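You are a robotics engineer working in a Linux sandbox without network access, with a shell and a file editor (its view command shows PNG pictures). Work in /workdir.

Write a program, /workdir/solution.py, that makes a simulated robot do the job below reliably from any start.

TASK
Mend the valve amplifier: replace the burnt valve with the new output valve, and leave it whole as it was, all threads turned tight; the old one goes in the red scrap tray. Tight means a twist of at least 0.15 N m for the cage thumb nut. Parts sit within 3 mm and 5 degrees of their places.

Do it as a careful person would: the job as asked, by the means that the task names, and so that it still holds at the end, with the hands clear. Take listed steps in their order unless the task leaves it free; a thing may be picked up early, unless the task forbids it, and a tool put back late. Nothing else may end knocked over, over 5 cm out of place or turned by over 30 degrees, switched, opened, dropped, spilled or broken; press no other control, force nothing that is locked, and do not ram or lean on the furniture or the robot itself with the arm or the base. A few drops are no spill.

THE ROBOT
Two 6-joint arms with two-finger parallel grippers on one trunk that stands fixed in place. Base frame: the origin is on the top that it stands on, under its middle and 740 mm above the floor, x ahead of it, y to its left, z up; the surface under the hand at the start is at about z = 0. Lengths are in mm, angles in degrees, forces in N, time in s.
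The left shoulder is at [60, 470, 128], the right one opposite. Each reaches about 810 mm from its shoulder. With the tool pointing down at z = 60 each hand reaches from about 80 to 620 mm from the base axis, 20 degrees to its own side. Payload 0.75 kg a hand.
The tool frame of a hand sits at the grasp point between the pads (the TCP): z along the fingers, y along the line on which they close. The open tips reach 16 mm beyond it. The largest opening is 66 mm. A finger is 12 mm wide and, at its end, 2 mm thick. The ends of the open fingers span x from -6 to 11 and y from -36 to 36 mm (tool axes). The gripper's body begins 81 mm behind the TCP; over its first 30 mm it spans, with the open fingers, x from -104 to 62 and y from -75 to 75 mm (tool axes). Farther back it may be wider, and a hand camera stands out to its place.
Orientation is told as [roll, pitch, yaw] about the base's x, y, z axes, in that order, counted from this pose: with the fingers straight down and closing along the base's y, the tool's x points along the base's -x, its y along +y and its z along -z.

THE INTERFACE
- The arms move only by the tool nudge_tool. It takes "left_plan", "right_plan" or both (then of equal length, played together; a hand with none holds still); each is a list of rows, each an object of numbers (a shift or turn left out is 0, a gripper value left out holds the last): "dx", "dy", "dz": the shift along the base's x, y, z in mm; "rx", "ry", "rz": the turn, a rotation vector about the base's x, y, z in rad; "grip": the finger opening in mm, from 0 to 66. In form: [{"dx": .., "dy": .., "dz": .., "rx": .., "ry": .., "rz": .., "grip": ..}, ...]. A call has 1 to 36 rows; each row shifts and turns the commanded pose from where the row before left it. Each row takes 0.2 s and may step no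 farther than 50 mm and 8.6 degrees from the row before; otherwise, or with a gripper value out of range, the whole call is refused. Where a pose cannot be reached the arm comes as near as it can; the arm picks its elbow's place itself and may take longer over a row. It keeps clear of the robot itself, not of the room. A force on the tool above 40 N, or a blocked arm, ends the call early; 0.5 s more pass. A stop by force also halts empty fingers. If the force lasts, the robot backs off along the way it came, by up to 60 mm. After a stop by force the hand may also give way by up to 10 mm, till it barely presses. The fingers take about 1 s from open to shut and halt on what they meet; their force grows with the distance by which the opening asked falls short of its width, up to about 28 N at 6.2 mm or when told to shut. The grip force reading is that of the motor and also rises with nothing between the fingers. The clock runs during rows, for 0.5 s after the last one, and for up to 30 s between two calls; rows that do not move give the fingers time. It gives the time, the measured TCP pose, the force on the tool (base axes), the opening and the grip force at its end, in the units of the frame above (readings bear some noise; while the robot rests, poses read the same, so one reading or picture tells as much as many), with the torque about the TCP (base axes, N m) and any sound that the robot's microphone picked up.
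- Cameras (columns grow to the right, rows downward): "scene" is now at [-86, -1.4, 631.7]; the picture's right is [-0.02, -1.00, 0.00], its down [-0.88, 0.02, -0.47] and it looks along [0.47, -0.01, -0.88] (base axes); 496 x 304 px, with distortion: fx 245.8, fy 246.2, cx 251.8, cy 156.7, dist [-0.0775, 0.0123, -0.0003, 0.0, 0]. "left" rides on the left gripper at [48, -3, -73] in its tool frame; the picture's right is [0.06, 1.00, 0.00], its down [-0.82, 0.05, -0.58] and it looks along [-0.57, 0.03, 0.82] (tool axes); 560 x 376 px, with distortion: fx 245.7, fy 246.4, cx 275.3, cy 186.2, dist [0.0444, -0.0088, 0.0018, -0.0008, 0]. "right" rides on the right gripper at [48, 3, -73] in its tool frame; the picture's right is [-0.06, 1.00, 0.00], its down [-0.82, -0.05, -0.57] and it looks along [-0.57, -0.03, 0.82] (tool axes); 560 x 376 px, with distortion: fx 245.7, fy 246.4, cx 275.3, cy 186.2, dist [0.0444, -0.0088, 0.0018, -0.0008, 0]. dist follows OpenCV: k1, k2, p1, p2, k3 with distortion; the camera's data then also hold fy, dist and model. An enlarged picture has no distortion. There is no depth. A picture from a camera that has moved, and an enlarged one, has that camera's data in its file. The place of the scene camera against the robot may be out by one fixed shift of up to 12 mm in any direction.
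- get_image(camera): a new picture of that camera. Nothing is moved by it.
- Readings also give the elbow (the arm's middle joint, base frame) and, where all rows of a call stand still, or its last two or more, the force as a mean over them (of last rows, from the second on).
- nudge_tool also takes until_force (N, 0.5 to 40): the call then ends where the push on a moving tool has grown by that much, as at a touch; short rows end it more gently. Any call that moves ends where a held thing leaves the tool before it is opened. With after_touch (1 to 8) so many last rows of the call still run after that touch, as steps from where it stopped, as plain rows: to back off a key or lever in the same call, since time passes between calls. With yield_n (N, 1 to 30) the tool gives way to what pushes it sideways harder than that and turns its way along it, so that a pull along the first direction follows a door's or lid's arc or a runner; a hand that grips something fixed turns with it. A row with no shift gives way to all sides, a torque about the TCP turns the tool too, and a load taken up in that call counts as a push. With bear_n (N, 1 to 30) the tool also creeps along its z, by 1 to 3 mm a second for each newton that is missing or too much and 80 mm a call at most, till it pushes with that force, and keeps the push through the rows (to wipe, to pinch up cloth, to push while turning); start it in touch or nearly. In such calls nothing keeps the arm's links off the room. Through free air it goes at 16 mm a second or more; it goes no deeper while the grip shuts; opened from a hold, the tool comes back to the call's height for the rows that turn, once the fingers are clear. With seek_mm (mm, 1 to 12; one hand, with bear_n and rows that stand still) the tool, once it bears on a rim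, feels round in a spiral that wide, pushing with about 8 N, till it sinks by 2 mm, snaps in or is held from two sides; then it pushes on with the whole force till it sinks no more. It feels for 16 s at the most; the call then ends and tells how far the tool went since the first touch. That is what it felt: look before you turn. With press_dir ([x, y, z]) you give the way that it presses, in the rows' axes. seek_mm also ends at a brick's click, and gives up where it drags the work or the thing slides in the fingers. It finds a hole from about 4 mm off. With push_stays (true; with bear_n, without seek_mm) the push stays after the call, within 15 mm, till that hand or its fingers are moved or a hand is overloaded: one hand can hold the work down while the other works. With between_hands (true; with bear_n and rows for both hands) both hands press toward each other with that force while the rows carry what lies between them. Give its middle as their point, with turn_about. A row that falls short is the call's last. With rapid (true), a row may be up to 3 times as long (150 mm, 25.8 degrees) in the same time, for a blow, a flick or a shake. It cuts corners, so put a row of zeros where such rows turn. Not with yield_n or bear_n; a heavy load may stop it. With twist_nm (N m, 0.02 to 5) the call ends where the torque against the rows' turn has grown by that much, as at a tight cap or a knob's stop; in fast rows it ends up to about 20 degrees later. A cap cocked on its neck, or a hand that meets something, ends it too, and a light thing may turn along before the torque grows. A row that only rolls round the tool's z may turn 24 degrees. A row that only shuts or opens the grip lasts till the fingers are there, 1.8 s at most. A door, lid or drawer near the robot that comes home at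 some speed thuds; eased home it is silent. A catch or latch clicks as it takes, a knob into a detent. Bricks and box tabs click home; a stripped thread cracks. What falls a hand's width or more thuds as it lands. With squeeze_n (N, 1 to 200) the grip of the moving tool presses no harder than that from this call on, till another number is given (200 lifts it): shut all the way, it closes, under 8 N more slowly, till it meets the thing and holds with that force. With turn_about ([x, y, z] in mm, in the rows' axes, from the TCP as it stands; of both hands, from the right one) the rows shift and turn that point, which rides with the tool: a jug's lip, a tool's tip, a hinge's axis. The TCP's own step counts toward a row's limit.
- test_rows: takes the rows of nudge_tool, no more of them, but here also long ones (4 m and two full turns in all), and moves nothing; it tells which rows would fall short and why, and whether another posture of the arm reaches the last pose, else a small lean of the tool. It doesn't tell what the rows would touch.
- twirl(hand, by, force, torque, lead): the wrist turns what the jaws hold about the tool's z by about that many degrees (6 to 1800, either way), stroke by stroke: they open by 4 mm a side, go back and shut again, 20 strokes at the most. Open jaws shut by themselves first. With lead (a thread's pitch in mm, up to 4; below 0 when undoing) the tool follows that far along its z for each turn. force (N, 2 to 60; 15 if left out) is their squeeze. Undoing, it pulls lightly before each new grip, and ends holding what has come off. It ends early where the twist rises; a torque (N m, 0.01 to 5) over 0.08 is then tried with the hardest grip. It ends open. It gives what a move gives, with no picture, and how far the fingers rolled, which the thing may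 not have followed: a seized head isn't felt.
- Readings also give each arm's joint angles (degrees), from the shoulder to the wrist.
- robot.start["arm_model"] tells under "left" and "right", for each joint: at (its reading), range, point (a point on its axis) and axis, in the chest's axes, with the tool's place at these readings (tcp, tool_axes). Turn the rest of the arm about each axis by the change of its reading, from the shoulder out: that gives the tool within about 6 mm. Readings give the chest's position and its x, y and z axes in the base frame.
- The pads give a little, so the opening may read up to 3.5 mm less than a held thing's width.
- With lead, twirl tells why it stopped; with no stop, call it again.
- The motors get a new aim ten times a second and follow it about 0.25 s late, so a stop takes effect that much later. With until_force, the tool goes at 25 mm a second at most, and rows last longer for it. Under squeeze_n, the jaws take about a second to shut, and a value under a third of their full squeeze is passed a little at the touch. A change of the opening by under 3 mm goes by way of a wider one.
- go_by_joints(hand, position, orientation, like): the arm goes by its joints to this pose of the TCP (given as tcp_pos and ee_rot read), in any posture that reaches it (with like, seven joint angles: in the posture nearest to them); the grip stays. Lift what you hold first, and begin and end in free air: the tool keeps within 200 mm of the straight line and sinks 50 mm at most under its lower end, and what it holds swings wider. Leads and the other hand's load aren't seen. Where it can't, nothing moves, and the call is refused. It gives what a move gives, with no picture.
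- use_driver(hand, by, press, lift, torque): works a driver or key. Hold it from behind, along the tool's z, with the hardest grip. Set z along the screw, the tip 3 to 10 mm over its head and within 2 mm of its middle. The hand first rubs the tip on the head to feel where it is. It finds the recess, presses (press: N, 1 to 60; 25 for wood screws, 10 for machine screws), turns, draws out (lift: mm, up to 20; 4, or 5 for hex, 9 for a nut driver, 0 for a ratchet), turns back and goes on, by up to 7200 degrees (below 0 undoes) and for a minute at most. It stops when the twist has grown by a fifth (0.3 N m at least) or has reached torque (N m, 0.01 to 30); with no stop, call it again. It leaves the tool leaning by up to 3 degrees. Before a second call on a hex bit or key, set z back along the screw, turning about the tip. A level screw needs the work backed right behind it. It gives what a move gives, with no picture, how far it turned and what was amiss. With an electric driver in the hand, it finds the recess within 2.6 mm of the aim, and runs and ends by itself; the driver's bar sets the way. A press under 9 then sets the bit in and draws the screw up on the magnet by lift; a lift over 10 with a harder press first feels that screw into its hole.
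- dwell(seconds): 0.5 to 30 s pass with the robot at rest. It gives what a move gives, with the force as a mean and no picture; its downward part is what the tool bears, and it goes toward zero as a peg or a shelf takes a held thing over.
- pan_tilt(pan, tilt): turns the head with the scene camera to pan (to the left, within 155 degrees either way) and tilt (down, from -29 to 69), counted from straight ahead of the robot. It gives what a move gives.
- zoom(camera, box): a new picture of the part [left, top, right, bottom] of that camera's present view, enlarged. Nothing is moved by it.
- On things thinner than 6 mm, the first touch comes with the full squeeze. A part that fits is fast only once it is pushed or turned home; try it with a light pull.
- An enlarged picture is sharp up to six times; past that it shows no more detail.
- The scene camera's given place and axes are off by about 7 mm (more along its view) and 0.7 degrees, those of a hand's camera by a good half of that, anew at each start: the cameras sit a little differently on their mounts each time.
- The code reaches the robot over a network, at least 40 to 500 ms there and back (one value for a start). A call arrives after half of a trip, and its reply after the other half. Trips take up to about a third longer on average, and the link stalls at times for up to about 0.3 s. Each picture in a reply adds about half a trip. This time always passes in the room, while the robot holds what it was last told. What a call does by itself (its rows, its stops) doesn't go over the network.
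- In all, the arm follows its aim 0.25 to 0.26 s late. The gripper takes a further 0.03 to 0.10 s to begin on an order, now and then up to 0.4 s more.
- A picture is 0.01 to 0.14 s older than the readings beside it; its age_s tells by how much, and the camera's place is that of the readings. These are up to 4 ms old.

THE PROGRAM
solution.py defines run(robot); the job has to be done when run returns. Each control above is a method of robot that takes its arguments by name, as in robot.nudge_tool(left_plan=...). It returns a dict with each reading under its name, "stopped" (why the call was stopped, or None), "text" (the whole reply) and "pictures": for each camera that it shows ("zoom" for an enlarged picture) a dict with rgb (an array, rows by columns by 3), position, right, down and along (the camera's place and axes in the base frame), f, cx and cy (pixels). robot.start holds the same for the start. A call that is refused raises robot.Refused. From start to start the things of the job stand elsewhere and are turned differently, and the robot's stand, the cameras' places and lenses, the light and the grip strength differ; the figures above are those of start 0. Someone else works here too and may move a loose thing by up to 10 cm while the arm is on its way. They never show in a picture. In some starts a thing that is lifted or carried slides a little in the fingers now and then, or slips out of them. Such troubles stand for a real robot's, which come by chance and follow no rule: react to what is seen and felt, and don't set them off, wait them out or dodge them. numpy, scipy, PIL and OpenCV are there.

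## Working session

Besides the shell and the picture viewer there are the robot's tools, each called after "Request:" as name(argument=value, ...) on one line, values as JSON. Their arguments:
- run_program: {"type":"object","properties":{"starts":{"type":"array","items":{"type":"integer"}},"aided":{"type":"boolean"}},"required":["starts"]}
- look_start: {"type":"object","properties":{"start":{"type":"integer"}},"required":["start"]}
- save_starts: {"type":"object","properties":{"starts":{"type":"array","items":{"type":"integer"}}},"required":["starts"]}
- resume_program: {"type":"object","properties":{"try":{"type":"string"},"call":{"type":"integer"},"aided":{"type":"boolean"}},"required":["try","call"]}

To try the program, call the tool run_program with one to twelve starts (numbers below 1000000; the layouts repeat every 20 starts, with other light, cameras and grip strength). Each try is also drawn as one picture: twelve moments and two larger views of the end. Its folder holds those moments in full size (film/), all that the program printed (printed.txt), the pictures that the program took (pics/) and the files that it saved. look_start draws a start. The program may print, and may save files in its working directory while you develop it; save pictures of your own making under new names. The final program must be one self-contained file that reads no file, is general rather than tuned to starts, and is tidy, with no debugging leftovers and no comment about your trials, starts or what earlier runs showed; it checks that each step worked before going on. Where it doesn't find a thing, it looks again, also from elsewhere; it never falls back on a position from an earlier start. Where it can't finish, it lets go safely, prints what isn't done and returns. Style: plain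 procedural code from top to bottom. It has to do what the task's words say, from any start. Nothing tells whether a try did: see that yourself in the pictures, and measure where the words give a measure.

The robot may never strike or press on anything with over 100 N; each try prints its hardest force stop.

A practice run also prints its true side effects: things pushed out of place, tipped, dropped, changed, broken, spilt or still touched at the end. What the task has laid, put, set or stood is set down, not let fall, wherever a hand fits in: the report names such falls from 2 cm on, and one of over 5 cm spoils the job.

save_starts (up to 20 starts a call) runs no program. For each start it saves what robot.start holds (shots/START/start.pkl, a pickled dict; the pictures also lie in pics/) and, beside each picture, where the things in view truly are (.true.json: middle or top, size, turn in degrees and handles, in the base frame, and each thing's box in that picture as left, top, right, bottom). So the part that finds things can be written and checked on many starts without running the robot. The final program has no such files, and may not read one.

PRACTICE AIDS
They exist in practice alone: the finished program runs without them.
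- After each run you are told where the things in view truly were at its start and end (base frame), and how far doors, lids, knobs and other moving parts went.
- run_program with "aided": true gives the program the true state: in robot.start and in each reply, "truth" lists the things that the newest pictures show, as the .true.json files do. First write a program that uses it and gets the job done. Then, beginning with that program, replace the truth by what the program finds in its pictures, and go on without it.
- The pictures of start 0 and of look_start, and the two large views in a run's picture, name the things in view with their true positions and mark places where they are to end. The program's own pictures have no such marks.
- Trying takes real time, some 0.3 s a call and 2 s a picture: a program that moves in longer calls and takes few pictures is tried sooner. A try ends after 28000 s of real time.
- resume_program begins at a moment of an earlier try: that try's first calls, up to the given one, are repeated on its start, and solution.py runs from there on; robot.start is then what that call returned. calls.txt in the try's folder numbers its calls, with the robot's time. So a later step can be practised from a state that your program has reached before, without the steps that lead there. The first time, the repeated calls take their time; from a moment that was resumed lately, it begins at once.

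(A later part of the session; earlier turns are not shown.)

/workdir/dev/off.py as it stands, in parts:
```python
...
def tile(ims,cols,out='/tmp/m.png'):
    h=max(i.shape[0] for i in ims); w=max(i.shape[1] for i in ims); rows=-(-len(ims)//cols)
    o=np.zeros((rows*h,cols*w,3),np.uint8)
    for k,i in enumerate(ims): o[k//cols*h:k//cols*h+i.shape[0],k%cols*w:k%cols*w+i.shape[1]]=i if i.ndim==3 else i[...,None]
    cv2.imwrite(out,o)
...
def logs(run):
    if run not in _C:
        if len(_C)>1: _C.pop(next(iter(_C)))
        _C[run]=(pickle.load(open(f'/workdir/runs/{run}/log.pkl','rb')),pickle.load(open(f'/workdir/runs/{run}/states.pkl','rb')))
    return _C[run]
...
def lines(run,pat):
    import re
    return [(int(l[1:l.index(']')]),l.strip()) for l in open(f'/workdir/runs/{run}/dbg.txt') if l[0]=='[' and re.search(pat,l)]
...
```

```bash
cd /workdir; cat dev/off.py | head -80; cat dev/g2.py; cat dev/dbg.py; ls -d runs/* tries/* 2>/dev/null | tail -20; ls
```

```text
# offline helpers
import pickle,json,glob,sys,time
for f in sorted(glob.glob('/workdir/dev/p[0-9]_*.py')): exec(open(f).read())
np.set_printoptions(precision=2,suppress=True,linewidth=220)
def dbg(*a): print(*[f'{x:.2f}' if isinstance(x,(float,np.floating)) else x for x in a])
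def dbg_fit(tag,views,shape,f): dbg(tag,'score',f['score'],'n',f['count'],'x',f['x'][:3],f['x'][3:]/DEG)
def loadv(f):
    f=f[:-4] if f.endswith('.png') else f
    p=json.load(open(f+'.json')); p['rgb']=cv2.imread(f+'.png')[:,:,::-1].copy(); return make_view(p)
def overlay(view,T,shape,s=1):
    o=cv2.resize(np.ascontiguousarray(view['rgb'][:,:,::-1]),None,fx=s,fy=s,interpolation=cv2.INTER_CUBIC)
    if shape:
        E=shape(put(inv(T),view['T'][:3,3])); uv=project(view,put(T,E[:,:3]))
        for u in uv[in_sight(view,uv)]:
            x,y=((u+.5)*s).astype(int); o[max(y-1,0):y+1,max(x-1,0):x+1]=(0,255,0)
    return o
def tile(ims,cols,out='/tmp/m.png'):
    h=max(i.shape[0] for i in ims); w=max(i.shape[1] for i in ims); rows=-(-len(ims)//cols)
    o=np.zeros((rows*h,cols*w,3),np.uint8)
    for k,i in enumerate(ims): o[k//cols*h:k//cols*h+i.shape[0],k%cols*w:k%cols*w+i.shape[1]]=i if i.ndim==3 else i[...,None]
    cv2.imwrite(out,o)
def dbg_map(m): pass
def show(*a): pass

def state(run,n):
    import zlib
    b=pickle.load(open(f'/workdir/runs/{run}/states.pkl','rb'))[n]
    S.clear(); S.update(pickle.loads(zlib.decompress(b) if b[0]==0x78 else b))
    fix_clutter()
    S.setdefault('valves_out',0); S.setdefault('misses',[])
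    for h in SIDE: S[h].setdefault('nut_height',0.); S[h].setdefault('free_twists',[])
def pose_str(T):
    R=T[:3,:3]@FINGERS_DOWN if T[2,2]<0 else T[:3,:3]
    y=yaw_of(T); tilt=Rot.from_matrix(R@turn(-UP*y*DEG)).as_rotvec()/DEG
    return f'{T[:3,3]} tilt {tilt[:2]} yaw {y:.1f}'
def tr(n): return ''
_C={}
def logs(run):
    if run not in _C:
        if len(_C)>1: _C.pop(next(iter(_C)))
        _C[run]=(pickle.load(open(f'/workdir/runs/{run}/log.pkl','rb')),pickle.load(open(f'/workdir/runs/{run}/states.pkl','rb')))
    return _C[run]
def state(run,n):
    import zlib
    b=logs(run)[1][n]
    S.clear(); S.update(pickle.loads(zlib.decompress(b) if b[0]==0x78 else b))
    fix_clutter()
    S.setdefault('valves_out',0); S.setdefault('misses',[])
    for h in SIDE: S[h].setdefault('nut_height',0.); S[h].setdefault('free_twists',[])
class Replay:
    class Refused(Exception): pass
    def __init__(s,r): s.r=r
    def get_image(s,**k): return s.r
def hand_view(run,n):
    """state before call n, and look() of that call"""
    name,a,r=logs(run)[0][n-1]; state(run,n-1); S['robot']=Replay(r); return a['camera'],look(a['camera'])
def lines(run,pat):
    import re
    return [(int(l[1:l.index(']')]),l.strip()) for l in open(f'/workdir/runs/{run}/dbg.txt') if l[0]=='[' and re.search(pat,l)]
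def zoom_view(run,n):
    """the zoom of call n, placed in the amp frame with the state after it"""
    name,a,r=logs(run)[0][n-1]; state(run,n); v=make_view(r['pictures']['zoom']); c=a['camera']
    if c=='scene': return placed(v,S['scene_fix'])
    return dict(v,T=tool(c)@S[c]['mount'])
def true_at(run,n,name):
    L=logs(run)[0]
    for _,_,r in L[:n][::-1]:
        t=[x for x in r.get('truth',[]) if x['name']==name and 'centre' in x]
        if t: break
    for _,_,r in L[:n][::-1]:
        c=[x for x in r.get('truth',[]) if x['name']=='amplifier chassis']
        if c: break
    c=np.array(c[0]['centre'])*[1,1,0]-[41,0,0]
    return [((np.array(x['centre'])-c).tolist(),x['yaw'],x['tilt']) for x in t]

def fix_clutter():
    c=S['clutter']
    if c is None: return
    c=np.array(c)*1.
    if c.ndim==2:
# practice only: lets go of carried things at random, to try the recovery
_follow=follow
RNG=np.random.default_rng(); DROPPED=[]
CHANCE={'cage':.35,'left nut':.12,'right nut':.12,'new valve':.4,'burnt valve':.3}
def follow(hand,Q,opening=None,push=None):
    name=S[hand]['held']
    if name and len(Q)>7 and push is None and len(DROPPED)<3 and name not in DROPPED and RNG.random()<CHANCE[name]:
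        DROPPED.append(name)
        _follow(hand,Q[:RNG.integers(3,len(Q))],opening,push)
        dbg('DROP',name,pose_str(tool(hand)@S[hand]['hold']))
        call('nudge_tool',**{hand+'_plan':[dict(grip=min(gap(hand)+8,66))]})
        set_grip(hand,0)
        raise Missed('dropped, and held again')
    return _follow(hand,Q,opening,push)
def body():
    do_steps(STEPS)

# ---- development helpers
import pickle, os
np.set_printoptions(precision=2,suppress=True,linewidth=220)
POSES={}; LOG=[]; OUT=[]; NCALL=[0]
def dbg(*a):
    OUT.append(f'[{NCALL[0]}] '+' '.join(f'{x:.2f}' if isinstance(x,(float,np.floating)) else str(x) for x in a))
    open('dbg.txt','a').write(OUT[-1]+'\n')
def overlay(view,T,shape,s=1):
    o=cv2.resize(np.ascontiguousarray(view['rgb'][:,:,::-1]),None,fx=s,fy=s,interpolation=cv2.INTER_CUBIC)
    hid=cv2.resize(view['hidden'].astype(np.uint8),None,fx=s,fy=s,interpolation=cv2.INTER_NEAREST)
    o[cv2.morphologyEx(hid,cv2.MORPH_GRADIENT,np.ones((2,2)))>0]=(255,0,255)
    if shape:
        E=shape(put(inv(T),view['T'][:3,3])); uv=project(view,put(T,E[:,:3]))
        for u in uv[in_sight(view,uv)]:
            x,y=((u+.5)*s).astype(int); o[max(y-1,0):y+1,max(x-1,0):x+1]=(0,255,0)
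    return o
def dbg_fit(tag,views,shape,f):
    dbg(tag,'score',f['score'],'n',f['count'],'x',f['x'][:3],f['x'][3:]/DEG)
    for i,v in enumerate(views): cv2.imwrite(f"f{NCALL[0]:04d}_{'_'.join(tag.split(' at ')[0].split())}{i}.jpg",overlay(v,f['T'],shape))
def extra(r):
    return ' / '.join(l for l in r['text'].split('\n') if not l.startswith(('left_','right_','chest','head pan','time:','taken')) and 'joints allow' not in l and 'stops so far' not in l and 'f, cx and cy' not in l)
_call=call
def call(name,**a):
    keep_state(); r=_call(name,**a); NCALL[0]+=1
    LOG.append((name,a,r))
    if r['pictures']: POSES[NCALL[0]]={h:tool(h) for h in SIDE}
    e=extra(r)
    if e or r['stopped']: dbg('   >>',name,e,'| STOPPED',r['stopped'])
    return r
def pose_str(T):
    R=T[:3,:3]@FINGERS_DOWN if T[2,2]<0 else T[:3,:3]
    y=yaw_of(T); tilt=Rot.from_matrix(R@turn(-UP*y*DEG)).as_rotvec()/DEG
    return f'{T[:3,3]} tilt {tilt[:2]} yaw {y:.1f}'
def show(h,tag=''):
    r=S['now']; dbg(tag,h,'t',r['time'],pose_str(tool(h)),'F',r[h+'_force'],'T',r[h+'_ft_torque'],'gap',gap(h),'gf',r[h+'_grip_force'],'q6',r[h+'_joint angles'][6])
def truth(name):
    for n,a,r in LOG[::-1]+[(0,0,S['robot'].start)]:
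        t=[x for x in r.get('truth',[]) if x['name']==name and 'centre' in x]
        if t: return t
STATES={}
def keep_state():
    import zlib
    d={k:(v if k!='now' else {a:b for a,b in v.items() if a not in('pictures','truth')}) for k,v in S.items() if k!='robot'}
    if d['clutter'] is not None: d['clutter']=np.clip(d['clutter'],0,255).astype(np.uint8)
    STATES[NCALL[0]]=zlib.compress(pickle.dumps(d),1)
def restore(robot,n,blob):
    import base64
    import zlib; blob=base64.b64decode(blob)
    S.clear(); S.update(pickle.loads(zlib.decompress(blob) if blob[0]==0x78 else blob)); fix_clutter(); S['robot']=robot; NCALL[0]=n
    S.setdefault('valves_out',0); S.setdefault('misses',[])
    for h in SIDE: S[h].setdefault('nut_height',0.); S[h].setdefault('free_twists',[])
def dump():
    keep_state(); pickle.dump(STATES,open('states.pkl','wb'))
    pickle.dump(LOG,open('log.pkl','wb')); pickle.dump(POSES,open('poses.pkl','wb'))
def tr(name): 
    t=truth(name) or []
    c=truth('amplifier chassis') or [x for x in S['robot'].start.get('truth',[]) if x['name']=='amplifier chassis']
    c=np.array(c[0]['centre'])*[1,1,0]-[41,0,0] if c else 0
    return [((np.array(x['centre'])-c).tolist(),x['yaw'],x['tilt']) for x in t]
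def dbg_map(m): cv2.imwrite(f'map{NCALL[0]:04d}.jpg',np.clip(m[::-1,::-1]*3+60*(m[::-1,::-1]>0),0,255).astype(np.uint8))
RESUME=None
def devrun(robot,body):
    if RESUME: restore(robot,*RESUME)
    else: begin(robot)
    try: body()
    except Missed as e: dbg('MISSED',e); print('MISSED',e)
    finally: dump()

def fix_clutter():
    c=S['clutter']
    if c is None: return
    c=np.array(c)*1.
    if c.ndim==2:
        c=np.vstack([c,np.zeros((15,c.shape[1]))]); t=np.maximum(np.maximum(190-TABLE[...,0],np.abs(TABLE[...,1])-280),0); c=np.array([c,t])
    S['clutter']=c
runs/033_start314
runs/033_start315
runs/033_start316
runs/033_start317
runs/033_start318
runs/034_start304
runs/035_start317
runs/036_start317
runs/037_start400
runs/037_start401
runs/037_start402
runs/037_start403
runs/037_start404
runs/037_start407
runs/037_start408
runs/037_start409
runs/037_start413
runs/037_start415
runs/037_start417
runs/037_start418
dev
dev_bak1
dev_bak2
dev_bak3
dev_bak4
dev_bak5
dev_bak6
dev_bak7
dev_bak8
final.py
mk.py
mont.py
pics
runs
shots
solution.py
start0
```

```bash
cd /workdir; ./final.py; cp solution.py /tmp/safe_solution.py; for s in 403 407 408 413; do echo == $s; awk '/DROP cage/{p=1} p' runs/037_start$s/dbg.txt | head -22 | cut -c1-170; done
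```

```text
unused ['run']
calibrate_camera unused {'eye'}
take_cage_off unused {'G'}
1855 lines
== 403
[113] DROP cage [ -0.57   2.14 133.29] tilt [-0.01 -0.02] yaw -0.0
[115] TROUBLE taking the cage off the cage slipped out of the fingers 
[118] travel left 0 [[14.0, 297.0, 260.0]] ends [ 71.59 157.91] 14
[122] amp score 0.84 n 439 x [ 0.49 -0.81  0.  ] [ 0.02  0.04 -0.34]
[122] amp moved by [ 0.43 -0.04 -0.  ] 0.01
[124] tray at [  91.63 -275.21    0.  ] score 0.75 n 160 x [-0.33 -0.92 -0.48] [0.2  0.07 0.21]
[125] new valve at [-138.97  -41.76    0.  ] score 0.60 n 220 x [ 1.46 -1.25  0.01] [ 0.04 -0.07 -0.  ]
[126] left nut at [-23.51 212.99   0.  ] score 0.61 n 86 x [0.35 0.25 0.07] [-0.03  0.04 -0.  ]
[127] right nut at [-190.88 -183.78    0.  ] score 0.58 n 101 x [ 0.09 -0.35  0.06] [-0.06 -0.18  0.36]
[128] cage at [  84. -268.    4.] score 0.40 n 342 x [ 4.77  0.19 -4.73] [-1.79  0.71  0.19]
[128] travel left 0 [[-60.0, 260.0, 200.0]] ends [161.73 126.32] 14
[130] bearing left score 0.65 n 205 x [-0.69 -0.28  0.18] [-0.05  0.05 -0.01]
[131] cage at [-280.  -96.    0.] score 0.53 n 218 x [-2.47 -7.9  -3.95] [ 0.83  2.66 -0.47]
[131] travel left 0 [[14.0, 297.0, 260.0]] ends [128.32 157.91] 14
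[132] travel right 0 [[-60.0, -260.0, 200.0]] ends [187.18 159.  ] 14
[134] bearing right score 0.61 n 192 x [-0.13 -0.39 -0.57] [0.09 0.05 0.03]
[135] cage at [-164.  300.    0.] score 0.37 n 253 x [ 0.93 -0.69  3.24] [-1.94  7.56 -1.45]
[135] travel right 0 [[15.0, -383.0, 260.0]] ends [159.52 183.36] 14
[136] travel left 0 [[60.0, 260.0, 200.0]] ends [156.25  85.7 ] 14
[138] bearing left score 0.78 n 237 x [-0.91  0.64 -0.13] [-0.17  0.12  0.01]
[139] cage at [ 0.  0. 56.] score 0.51 n 140 x [-1.05  4.8   6.47] [-2.08 -0.63 -1.53]
[139] travel left 0 [[14.0, 297.0, 260.0]] ends [ 84.04 157.91] 14
== 407
[97] DROP cage [  1.84  -0.75 118.4 ] tilt [-0.29 -0.16] yaw -0.0
[99] TROUBLE taking the cage off the cage slipped out of the fingers 
[102] travel left 0 [[104.0, 336.0, 260.0]] ends [50.1  82.52] 14
[106] amp score 0.84 n 433 x [-1.04 -0.66  0.23] [-0.02  0.26 -0.02]
[106] amp moved by [ 0.15 -0.03 -0.  ] -0.10
[108] tray at [  93.04 -273.55    0.  ] score 0.68 n 160 x [-1.35  0.46 -0.16] [ 0.04 -0.02  0.01]
[109] new valve at [-111.5  -136.23    0.  ] score 0.68 n 219 x [-1.25  0.95 -0.12] [ 0.02 -0.11 -0.  ]
[110] left nut at [-24.66 212.81   0.  ] score 0.60 n 80 x [0.36 0.28 0.05] [-0.01  0.01 -0.  ]
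[111] right nut at [ -72.1  -188.43    0.  ] score 0.64 n 70 x [-0.21 -0.12 -0.  ] [ 0.02  0.01 -0.  ]
[112] cage at [  88. -268.    4.] score 0.37 n 218 x [ 3.36  0.54 -6.09] [1.76 5.49 1.38]
[112] travel left 0 [[-60.0, 260.0, 200.0]] ends [ 82.52 131.92] 14
[114] bearing left score 0.53 n 192 x [-0.06  0.88  1.11] [-0.27  0.01 -0.03]
[115] cage at [-176.  -60.    0.] score 0.74 n 322 x [ 1.67 -3.58  1.25] [ 9.01 -3.1  -0.26]
[115] travel left 0 [[103.0, 336.0, 260.0]] ends [132.6   82.52] 14
[116] travel right 0 [[-60.0, -260.0, 200.0]] ends [113.36 140.98] 14
[118] bearing right score 0.66 n 212 x [ 0.6  -0.21  1.04] [0.03 0.08 0.12]
[119] cage at [-152.   48.    0.] score 0.57 n 297 x [-0.18 -0.11 -0.84] [ 0.36 -7.21  0.62]
[119] travel right 0 [[109.0, -344.0, 260.0]] ends [141.49 107.89] 14
[120] travel left 0 [[60.0, 260.0, 200.0]] ends [82.52 87.35] 14
[122] bearing left score 0.68 n 259 x [-1.24 -0.28 -0.89] [0.08 0.13 0.05]
[123] cage at [ 0.  0. 56.] score 0.79 n 298 x [1.44 1.6  3.59] [ 8.73  3.81 -1.92]
[123] travel left 0 [[103.0, 336.0, 260.0]] ends [87.35 82.52] 14
== 408
[106] DROP cage [ -1.41   0.72 136.72] tilt [0.36 0.2 ] yaw -0.2
[108] TROUBLE taking the cage off the cage slipped out of the fingers 
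[111] travel left 0 [[74.0, 274.0, 260.0]] ends [75.1  94.49] 14
[115] amp score 0.84 n 439 x [-1.18 -0.98  1.12] [0.08 0.35 0.09]
[115] amp moved by [ 0.31 -0.14 -0.  ] -0.07
[117] tray at [  92.5  -275.23    0.  ] score 0.79 n 160 x [-1.02 -0.77 -0.34] [ 0.2  -0.02  0.08]
[118] new valve at [-198.25 -234.29    0.  ] score 0.62 n 219 x [ 1.05 -1.28 -0.04] [-0.02 -0.    0.  ]
[119] left nut at [ 21.07 213.91   0.  ] score 0.61 n 86 x [0.49 0.49 0.09] [-0.03 -0.   -0.  ]
[120] right nut at [ -87.15 -188.47    0.  ] score 0.59 n 71 x [-0.13 -0.08 -0.01] [0.02 0.01 0.  ]
[121] cage at [  84. -268.    4.] score 0.34 n 218 x [ 1.03  0.61 -6.2 ] [2.25 4.83 0.55]
[121] travel left 0 [[-60.0, 260.0, 200.0]] ends [96.15 91.28] 14
[123] bearing left score 0.59 n 179 x [ 1.28 -0.28 -0.09] [0.07 0.06 0.05]
[124] cage at [-232. -108.    0.] score 0.30 n 218 x [-0.01 -5.19 -5.3 ] [-2.83  0.96  0.18]
[124] travel left 0 [[73.0, 274.0, 260.0]] ends [92.28 96.15] 14
[125] travel right 0 [[-60.0, -260.0, 200.0]] ends [192.71 140.95] 14
[127] bearing right score 0.60 n 190 x [-1.36  0.9   1.51] [0.17 0.01 0.06]
[128] cage at [-228.  -12.    0.] score 0.24 n 172 x [ 1.11 -0.68 -2.06] [ 3.55 -0.38  0.56]
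[128] travel right 0 [[63.0, -406.0, 260.0]] ends [140.65 191.06] 14
[129] travel left 0 [[60.0, 260.0, 200.0]] ends [90.67 87.35] 14
[131] bearing left score 0.73 n 250 x [-1.17 -0.1   0.07] [-0.11  0.1   0.03]
[132] cage at [ 104. -312.    4.] score 0.38 n 324 x [ 2.77  1.19 -0.35] [ 0.09 -0.19 -0.11]
[132] travel left 0 [[73.0, 274.0, 260.0]] ends [87.35 96.15] 14
== 413
[100] DROP cage [ -0.81   0.96 110.44] tilt [0.19 0.17] yaw 0.3
[102] TROUBLE taking the cage off the cage slipped out of the fingers 
[105] travel left 0 [[9.0, 241.0, 260.0]] ends [ 47.47 148.98] 14
[109] amp score 0.82 n 444 x [-0.57 -0.93  0.05] [0.17 0.07 0.14]
[109] amp moved by [ 0.5   0.07 -0.  ] 0.07
[111] tray at [  91.26 -275.58    0.  ] score 0.84 n 160 x [-0.33  2.1   0.1 ] [-0.09 -0.07 -0.04]
[112] new valve at [-137.58 -214.51    0.  ] score 0.64 n 226 x [-0.7   0.94 -0.1 ] [-0.15 -0.13 -0.  ]
[113] left nut at [ -7.97 211.44   0.  ] score 0.64 n 89 x [0.03 0.17 0.08] [-0.03  0.03 -0.  ]
[114] right nut at [ -24.63 -188.36    0.  ] score 0.59 n 83 x [ 0.3  -0.14  0.04] [ 0.02  0.04 -0.  ]
[115] cage at [  84. -276.    4.] score 0.37 n 349 x [ 2.56  0.07 -2.17] [-1.09  4.93  0.03]
[115] travel left 0 [[-60.0, 260.0, 200.0]] ends [148.98  95.56] 14
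[117] bearing left score 0.59 n 203 x [-0.06 -0.36  0.67] [-0.15  0.05 -0.07]
[118] cage at [-280. -152.    0.] score 0.29 n 218 x [-0.91 -6.55 -7.66] [-1.85  0.57 -0.3 ]
[118] travel left 0 [[8.0, 241.0, 260.0]] ends [ 95.42 148.98] 14
[119] travel right 0 [[-60.0, -260.0, 200.0]] ends [196.09 114.61] 14
[121] bearing right score 0.56 n 176 x [ 0.35 -0.62  0.32] [ 0.03  0.06 -0.13]
[122] cage at [-156.  248.    0.] score 0.46 n 270 x [1.03 1.16 0.77] [-0.41  0.13 -0.06]
[122] travel right 0 [[13.0, -439.0, 260.0]] ends [114.83 194.96] 14
[123] travel left 0 [[60.0, 260.0, 200.0]] ends [145.16  84.04] 14
[125] bearing left score 0.70 n 240 x [-0.65  0.87  0.07] [ 0.08 -0.02 -0.05]
[126] cage at [220. -28.   0.] score 0.30 n 329 x [-1.34  1.15 -1.24] [-1.15  5.79  0.16]
[126] travel left 0 [[8.0, 241.0, 260.0]] ends [ 80.22 148.98] 14
```

```bash
cd /workdir; rm -f /tmp/m.png; cat > /tmp/t1.py <<'E'
exec(open('/workdir/dev/off.py').read())
ims=[]
for r,ns in (('037_start407',(112,115,119,123)),('037_start403',(131,139))):
    for n in ns:
        ims.append(cv2.imread(f'/workdir/runs/{r}/f{n:04d}_cage0.jpg'))
tile(ims,3)
E
python3 /tmp/t1.py; for s in 402 404 417 409 415 418; do echo == $s; grep -E "DROP|TROUBLE" runs/037_start$s/dbg.txt | head -6 | cut -c1-150; done
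```

```text
== 402
[230] DROP cage [ 57.8  210.02 146.1 ] tilt [0.03 0.07] yaw -0.1
[232] TROUBLE putting the cage back the cage slipped out of the fingers 
[280] TROUBLE putting the cage back the cage is nowhere to be seen 
[301] TROUBLE putting the cage back the cage lies out of reach 
[322] TROUBLE putting the cage back the cage lies out of reach 
[343] TROUBLE putting the cage back the cage lies out of reach 
== 404
[110] TROUBLE taking the cage off the cage slipped out of the fingers 
[147] TROUBLE taking the cage off the cage is nowhere to be seen 
[182] TROUBLE taking the cage off the cage is nowhere to be seen 
[217] TROUBLE taking the cage off the cage is nowhere to be seen 
[252] TROUBLE taking the cage off the cage is nowhere to be seen 
[287] TROUBLE taking the cage off the cage is nowhere to be seen 
== 417
[98] DROP cage [ 21.84 236.63 160.01] tilt [-0.   -0.01] yaw -0.2
[100] TROUBLE taking the cage off the cage slipped out of the fingers 
[197] TROUBLE taking the cage off the cage lies out of reach 
[248] TROUBLE taking the cage off the cage lies out of reach 
[319] TROUBLE taking the cage off the cage lies out of reach 
[390] TROUBLE taking the cage off the cage lies out of reach 
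== 409
[123] DROP burnt valve [-39.16 -33.59 133.53] tilt [0.14 0.2 ] yaw -0.2
[125] TROUBLE laying the burnt valve in the tray the burnt valve slipped out of the fingers 
[153] TROUBLE laying the burnt valve in the tray the burnt valve is out of reach 
[179] TROUBLE laying the burnt valve in the tray the burnt valve is out of reach 
[205] TROUBLE laying the burnt valve in the tray the burnt valve is out of reach 
[231] TROUBLE laying the burnt valve in the tray the burnt valve is out of reach 
== 415
[127] DROP burnt valve [  60.33 -101.72  112.57] tilt [10.39 15.78] yaw -55.6
[129] TROUBLE laying the burnt valve in the tray the burnt valve slipped out of the fingers 
[157] TROUBLE laying the burnt valve in the tray the burnt valve is out of reach 
[183] TROUBLE laying the burnt valve in the tray the burnt valve is out of reach 
[209] TROUBLE laying the burnt valve in the tray the burnt valve is out of reach 
[235] TROUBLE laying the burnt valve in the tray the burnt valve is out of reach 
== 418
[76] DROP right nut [ -25.56 -202.57   28.44] tilt [ 0.08 -0.1 ] yaw 30.3
[78] TROUBLE undoing the thumb nuts the right nut slipped out of the fingers 
[140] DROP burnt valve [  9.15 -81.09 152.22] tilt [-3.14 -0.02] yaw 0.2
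[142] TROUBLE laying the burnt valve in the tray the burnt valve slipped out of the fingers 
[171] TROUBLE laying the burnt valve in the tray the burnt valve is out of reach 
[197] TROUBLE laying the burnt valve in the tray the burnt valve is out of reach 
```

View /tmp/m.png

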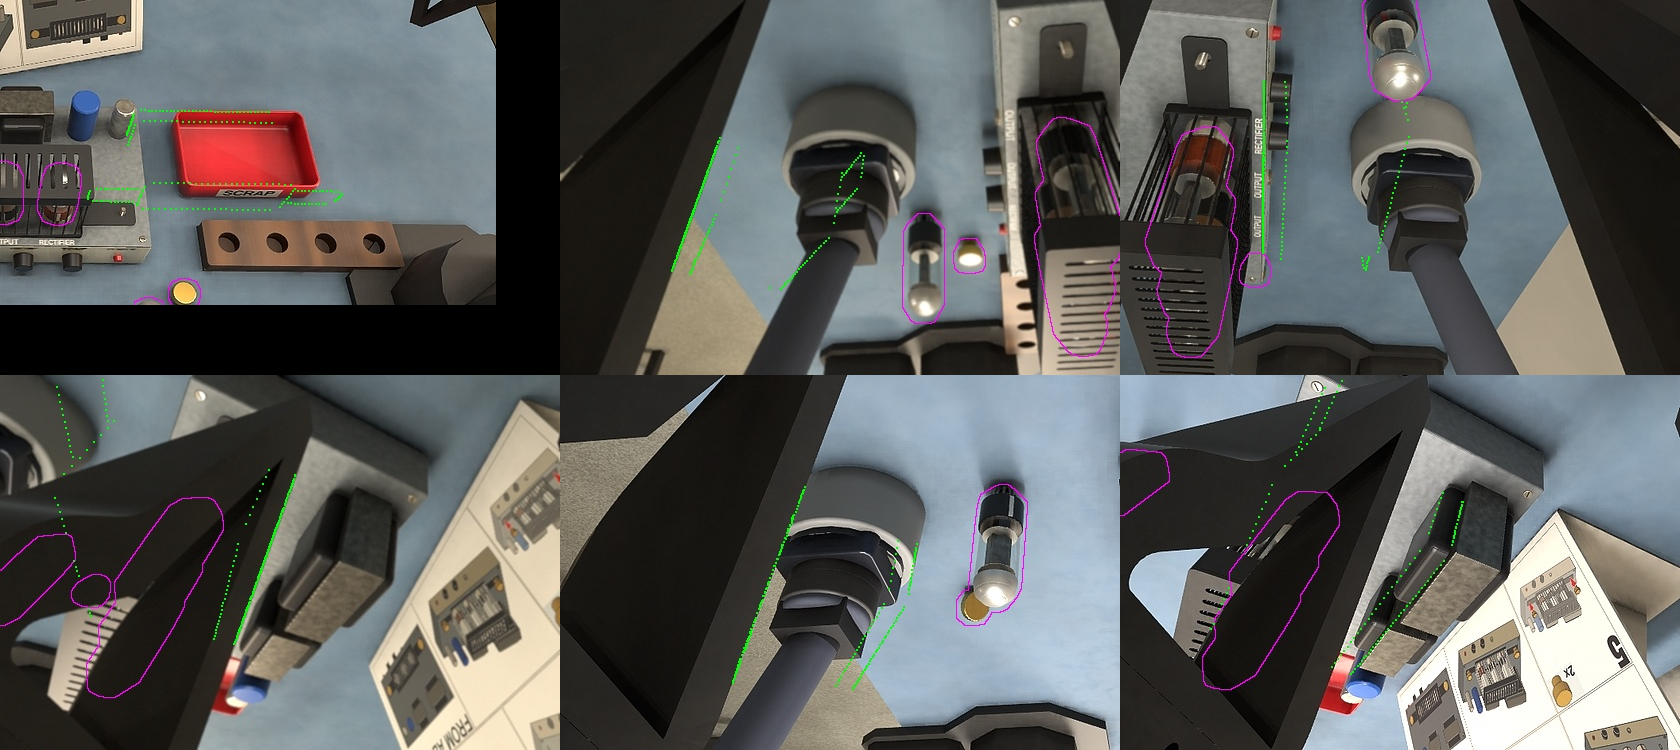

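```bash
cd /workdir; rm -f /tmp/m.png; cat > /tmp/t1.py <<'E'
exec(open('/workdir/dev/off.py').read())
ims=[]
for r,n0 in (('037_start402',232),('037_start404',110),('037_start417',100),('037_start409',125),('037_start415',129),('037_start418',142)):
    L=logs(r)[0]
    for n in range(n0,n0+20):
        name,a,rep=L[n]
        if name=='get_image' and a['camera']=='scene':
            ims.append(cv2.resize(rep['pictures']['scene']['rgb'][:,:,::-1].copy(),None,fx=1.5,fy=1.5,interpolation=cv2.INTER_CUBIC)); break
tile(ims,2)
E
python3 /tmp/t1.py; sed -n 1,400p runs/037_start404/dbg.txt | awk -F'[][]' '$2>=100 && $2<=112' | cut -c1-200
```

```text
[100] bearing left score 0.82 n 204 x [-0.04  0.52 -0.39] [ 0.05 -0.05  0.12]
[100] sight cage score 0.80 n 173 x [-0.32  0.6   0.26] [-0.14  0.41  0.1 ]
[101] settled left 1 0.58 [ 0.42  0.28 -0.73  0.05  0.    0.21]
[102] bearing left score 0.83 n 185 x [ 0.25 -0.1   0.04] [-0.04 -0.03 -0.02]
[102] sight cage score 0.76 n 173 x [-0.27  0.71  0.21] [0.   0.36 0.06]
[102] settled left 0 0.36 [ 0.28  0.11 -0.51  0.04  0.04  0.25]
[103] settled left 0 0.78 [ 0.7   0.29 -0.17 -0.    0.01  0.16]
[104] shut left t 273.40 [ -0.78  -0.29 149.5 ] tilt [-0.1   0.09] yaw -90.2 F [1.4, -2.1, 6.4] T [0.16, 0.3, -0.13] gap 53.50 gf 29.80 q6 -20.70
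[105] pull left t 274.80 [  0.11  -0.99 155.2 ] tilt [-0.1   0.09] yaw -90.1 F [-0.5, 0.6, -6.2] T [-0.07, -0.03, -0.02] gap 53.50 gf 29.70 q6 -20.70
[107] hold cage score 0.73 n 161 x [ 0.28  0.14 -0.31] [ 0.27 -0.07 -0.11]
[109] travel left 46 [[34.0, 269.0, 255.0], [104.0, 339.0, 113.0]] ends [27. 20.] 14
[110]    >> nudge_tool stopped in row 12 (left hand): the held thing left the tool; the commanded pose is now the measured one | STOPPED stopped in row 12 (left hand): the held thing left the tool; th
[110] TROUBLE taking the cage off the cage slipped out of the fingers 
```

View /tmp/m.png

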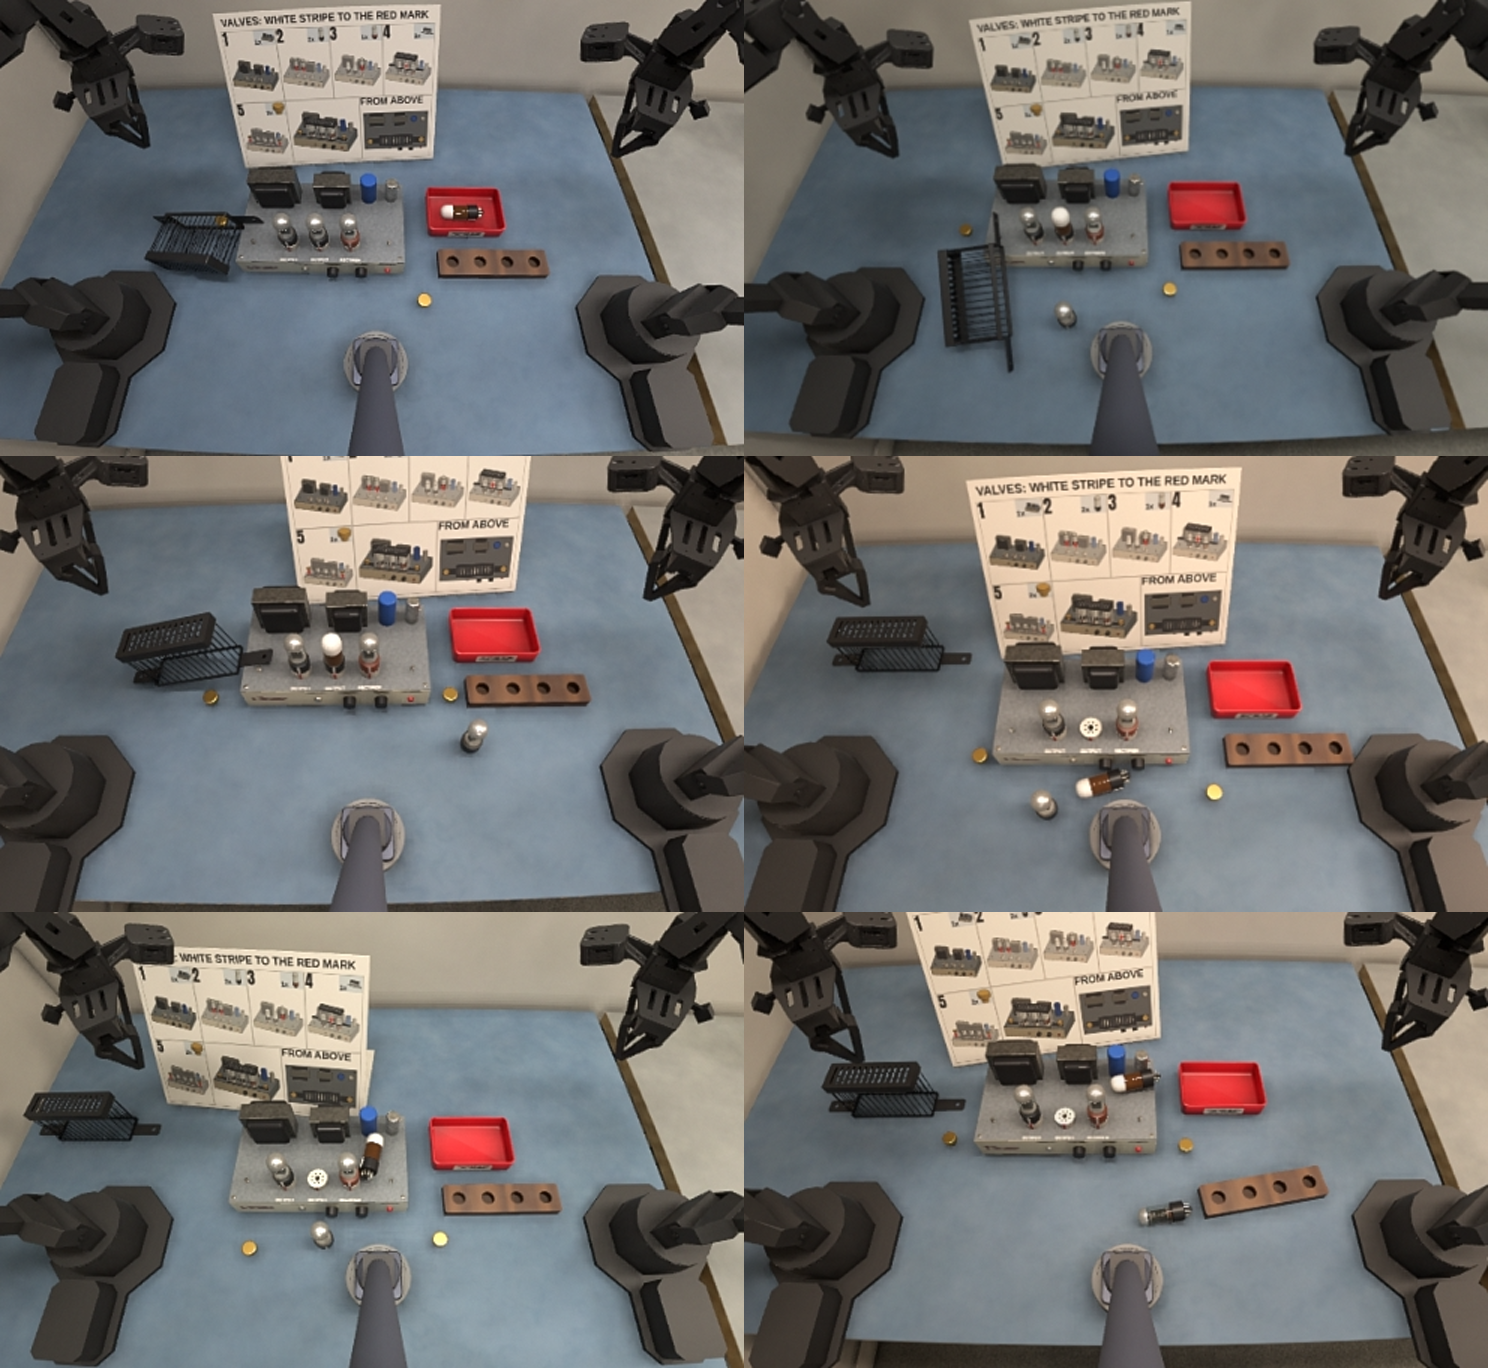

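```bash
cd /workdir; for d in runs/0[1-3]*; do if [ -f $d/dbg.txt ]; then awk -v d=$d '/DROP/{drop=1} /STEP/{step=$0} /slipped out/{ if(!drop) print d, $0; drop=0}' $d/dbg.txt; fi; done | cut -c1-150; ls -d runs/0[1-3]* | wc -l; grep -l "STEP the last check" runs/*/dbg.txt | wc -l; ls runs/037_start404 | grep -v jpg; cat runs/037_start404/printed.txt | head -5
```

```text
runs/028_start100 [107] TROUBLE taking the cage off the cage slipped out of the fingers
runs/033_start311 [50] TROUBLE undoing the thumb nuts the left nut slipped out of the fingers 
runs/033_start311 [881] TROUBLE putting the thumb nuts on the left nut slipped out of the fingers 
runs/033_start317 [232] TROUBLE putting the cage back the cage slipped out of the fingers 
runs/037_start404 [110] TROUBLE taking the cage off the cage slipped out of the fingers 
94
43
calls.txt
dbg.txt
film
film.png
log.pkl
pics
poses.pkl
printed.txt
solution.py
states.pkl
taking the cage off: the cage slipped out of the fingers
taking the cage off: the cage is nowhere to be seen
taking the cage off: the cage is nowhere to be seen
taking the cage off: the cage is nowhere to be seen
taking the cage off: the cage is nowhere to be seen
```

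```bash
cd /workdir; for s in 037_start402 037_start404 037_start417 033_start317 028_start100; do echo == $s; awk '/cage slipped/{p=1} p' runs/$s/dbg.txt | grep "cage at" | head -4 | cut -c1-150; done; rm -f /tmp/m.png; cat > /tmp/t1.py <<'E'
exec(open('/workdir/dev/off.py').read())
ims=[]
for r in ('037_start402','037_start404','037_start417','033_start317'):
    n0=lines(r,'cage slipped')[0][0]
    ns=[n for n,l in lines(r,'cage at') if n>n0][:2]
    for n in ns: ims.append(cv2.imread(f'/workdir/runs/{r}/f{n:04d}_cage0.jpg'))
tile(ims,4)
E
python3 /tmp/t1.py
```

```text
== 037_start402
[246] cage at [-272.  360.    0.] score 0.28 n 343 x [ 0.87  0.03 -0.81] [0.61 5.28 0.95]
[249] cage at [-16. 252.   0.] score 0.77 n 308 x [ 5.29 28.96 -0.76] [-2.94 -5.36  0.04]
[256] cage at [  1.27 221.74   0.  ] score 0.45 n 208 x [-3.3  -5.39  5.16] [-3.44 -3.94 -1.1 ]
[259] cage at [  1.27 221.74   0.  ] score 0.52 n 322 x [-1.49  1.25  3.71] [ 4.42 -5.85 -0.84]
== 037_start404
[123] cage at [  80. -276.    4.] score 0.34 n 218 x [-0.21 -1.43 -1.66] [-3.56  3.09 -2.55]
[126] cage at [-88. 172.   0.] score 0.39 n 210 x [ 1.97  2.45 -1.86] [-0.28 -3.29  7.42]
[130] cage at [-92. 256.   0.] score 0.40 n 218 x [-0.48  2.89 -2.48] [-6.25 -3.14 -0.38]
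[134] cage at [-92. 168.   0.] score 0.25 n 194 x [-16.95  -2.64  -0.79] [-5.28  2.94  5.71]
== 037_start417
[113] cage at [ 64. 300.   0.] score 0.52 n 344 x [-6.32  7.61  5.27] [-6.42 -2.28 -4.54]
[116] cage at [ 60. 240.   0.] score 0.45 n 323 x [-0.57 -7.38  5.96] [ 0.18 -1.94 -0.09]
[120] cage at [-180.  276.    0.] score 0.42 n 234 x [ 0.29 -0.04  4.19] [-2.17  6.98 -1.47]
[124] cage at [ 40. 272.   0.] score 0.63 n 155 x [ 3.48 -0.69 -2.42] [-13.55  -5.23  -0.62]
== 033_start317
[245] cage at [-44. 280.   0.] score 0.45 n 292 x [-0.92 -0.2  -0.1 ] [-0.02 -0.11 -0.05]
[246] cage at [228. 564.   0.] score 0.25 n 290 x [2.06 2.24 0.48] [ 0.14 -0.38 -0.25]
[247] cage at [-328.  388.    0.] score 0.17 n 242 x [ 0.5  -1.22 -0.06] [0.01 0.01 1.07]
[248] cage at [  68. -192.    0.] score 0.32 n 254 x [-0.86  1.03 -0.07] [0.05 0.06 0.02]
== 028_start100
[121] cage at [ 76. 348.   0.] score 0.89 n 280 x [-0.55 -1.02  0.28] [0.3  0.09 0.12]
[127] cage at [ 61.94 325.58   0.  ] score 0.87 n 280 x [1.39 1.48 0.48] [0.27 0.17 0.12]
[133] cage at [ 61.65 325.39   0.  ] score 0.76 n 280 x [-1.85 -1.42 -0.  ] [ 0.09  0.13 -0.08]
[167] cage at [ 62.08 314.41   0.  ] score 0.88 n 280 x [1.3  0.93 0.41] [0.26 0.18 0.15]
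```

View /tmp/m.png

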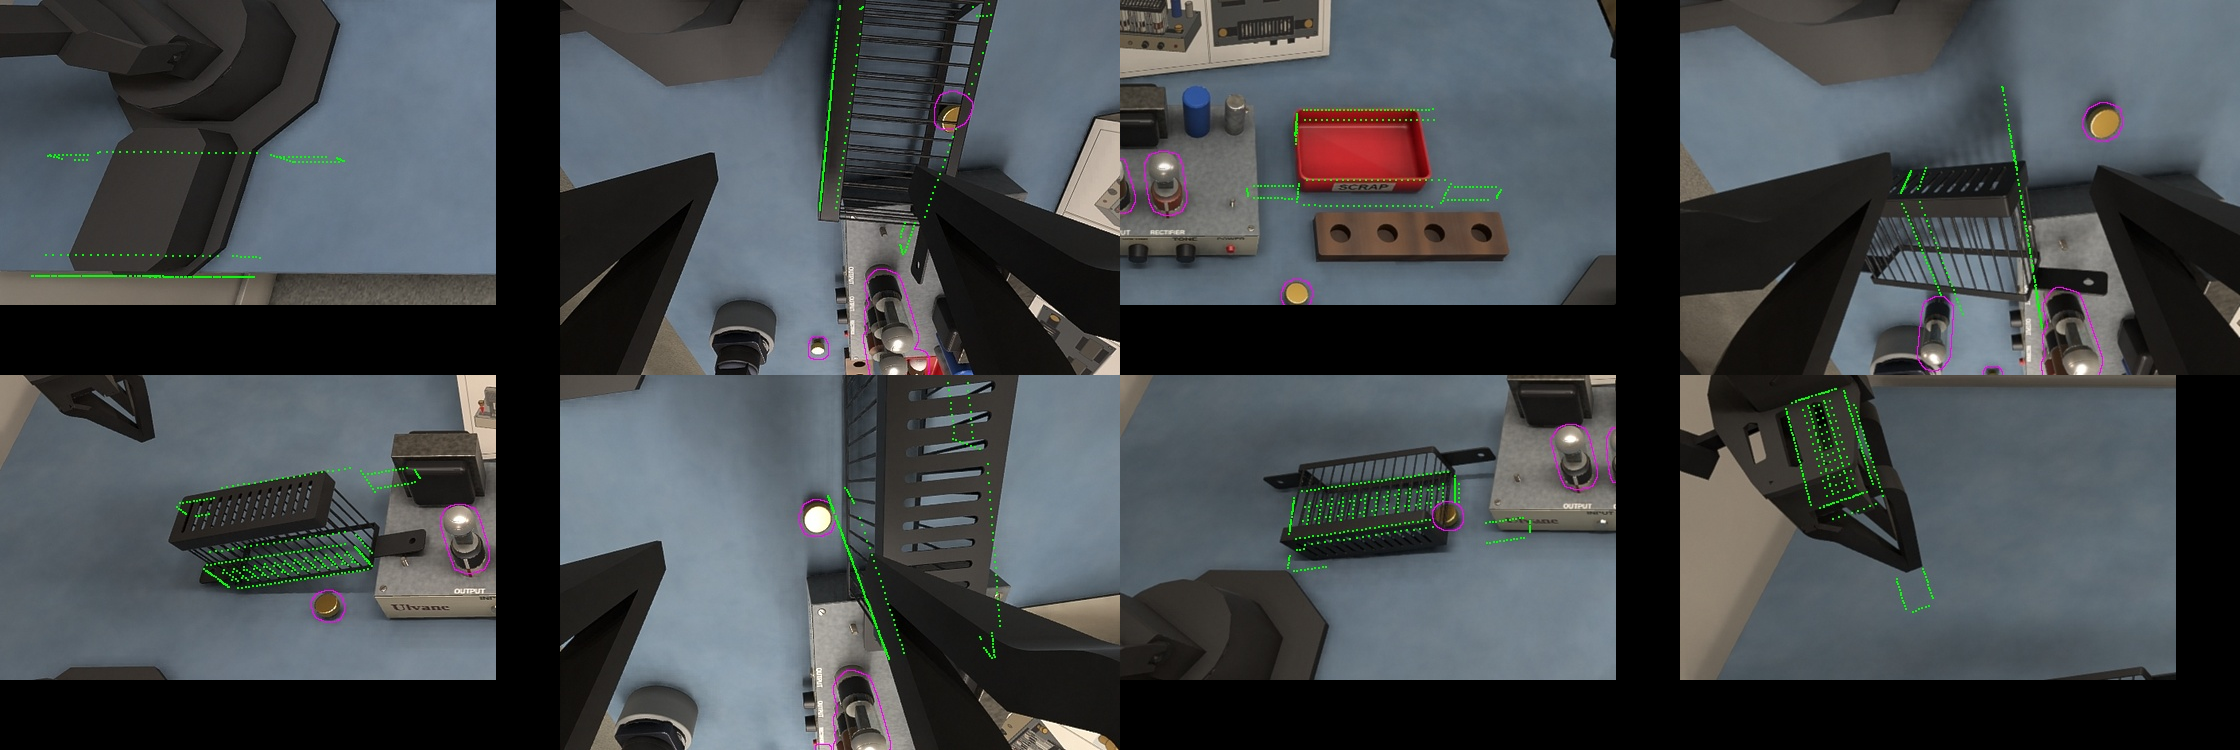

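```bash
cd /workdir; rm -f /tmp/m.png; cat > /tmp/t1.py <<'E'
exec(open('/workdir/dev/off.py').read())
ims=[]
for r,n in (('037_start402',249),('037_start404',126),('037_start417',113),('033_start317',245)):
    name,a,rep=logs(r)[0][n-1]
    im=rep['pictures']['zoom']['rgb'][:,:,::-1].astype(float)
    im=(255*(im/255)**0.6).astype(np.uint8)
    ims.append(cv2.resize(im,None,fx=1.8,fy=1.8,interpolation=cv2.INTER_CUBIC))
tile(ims,2)
E
python3 /tmp/t1.py
```

```text
(no output)
```

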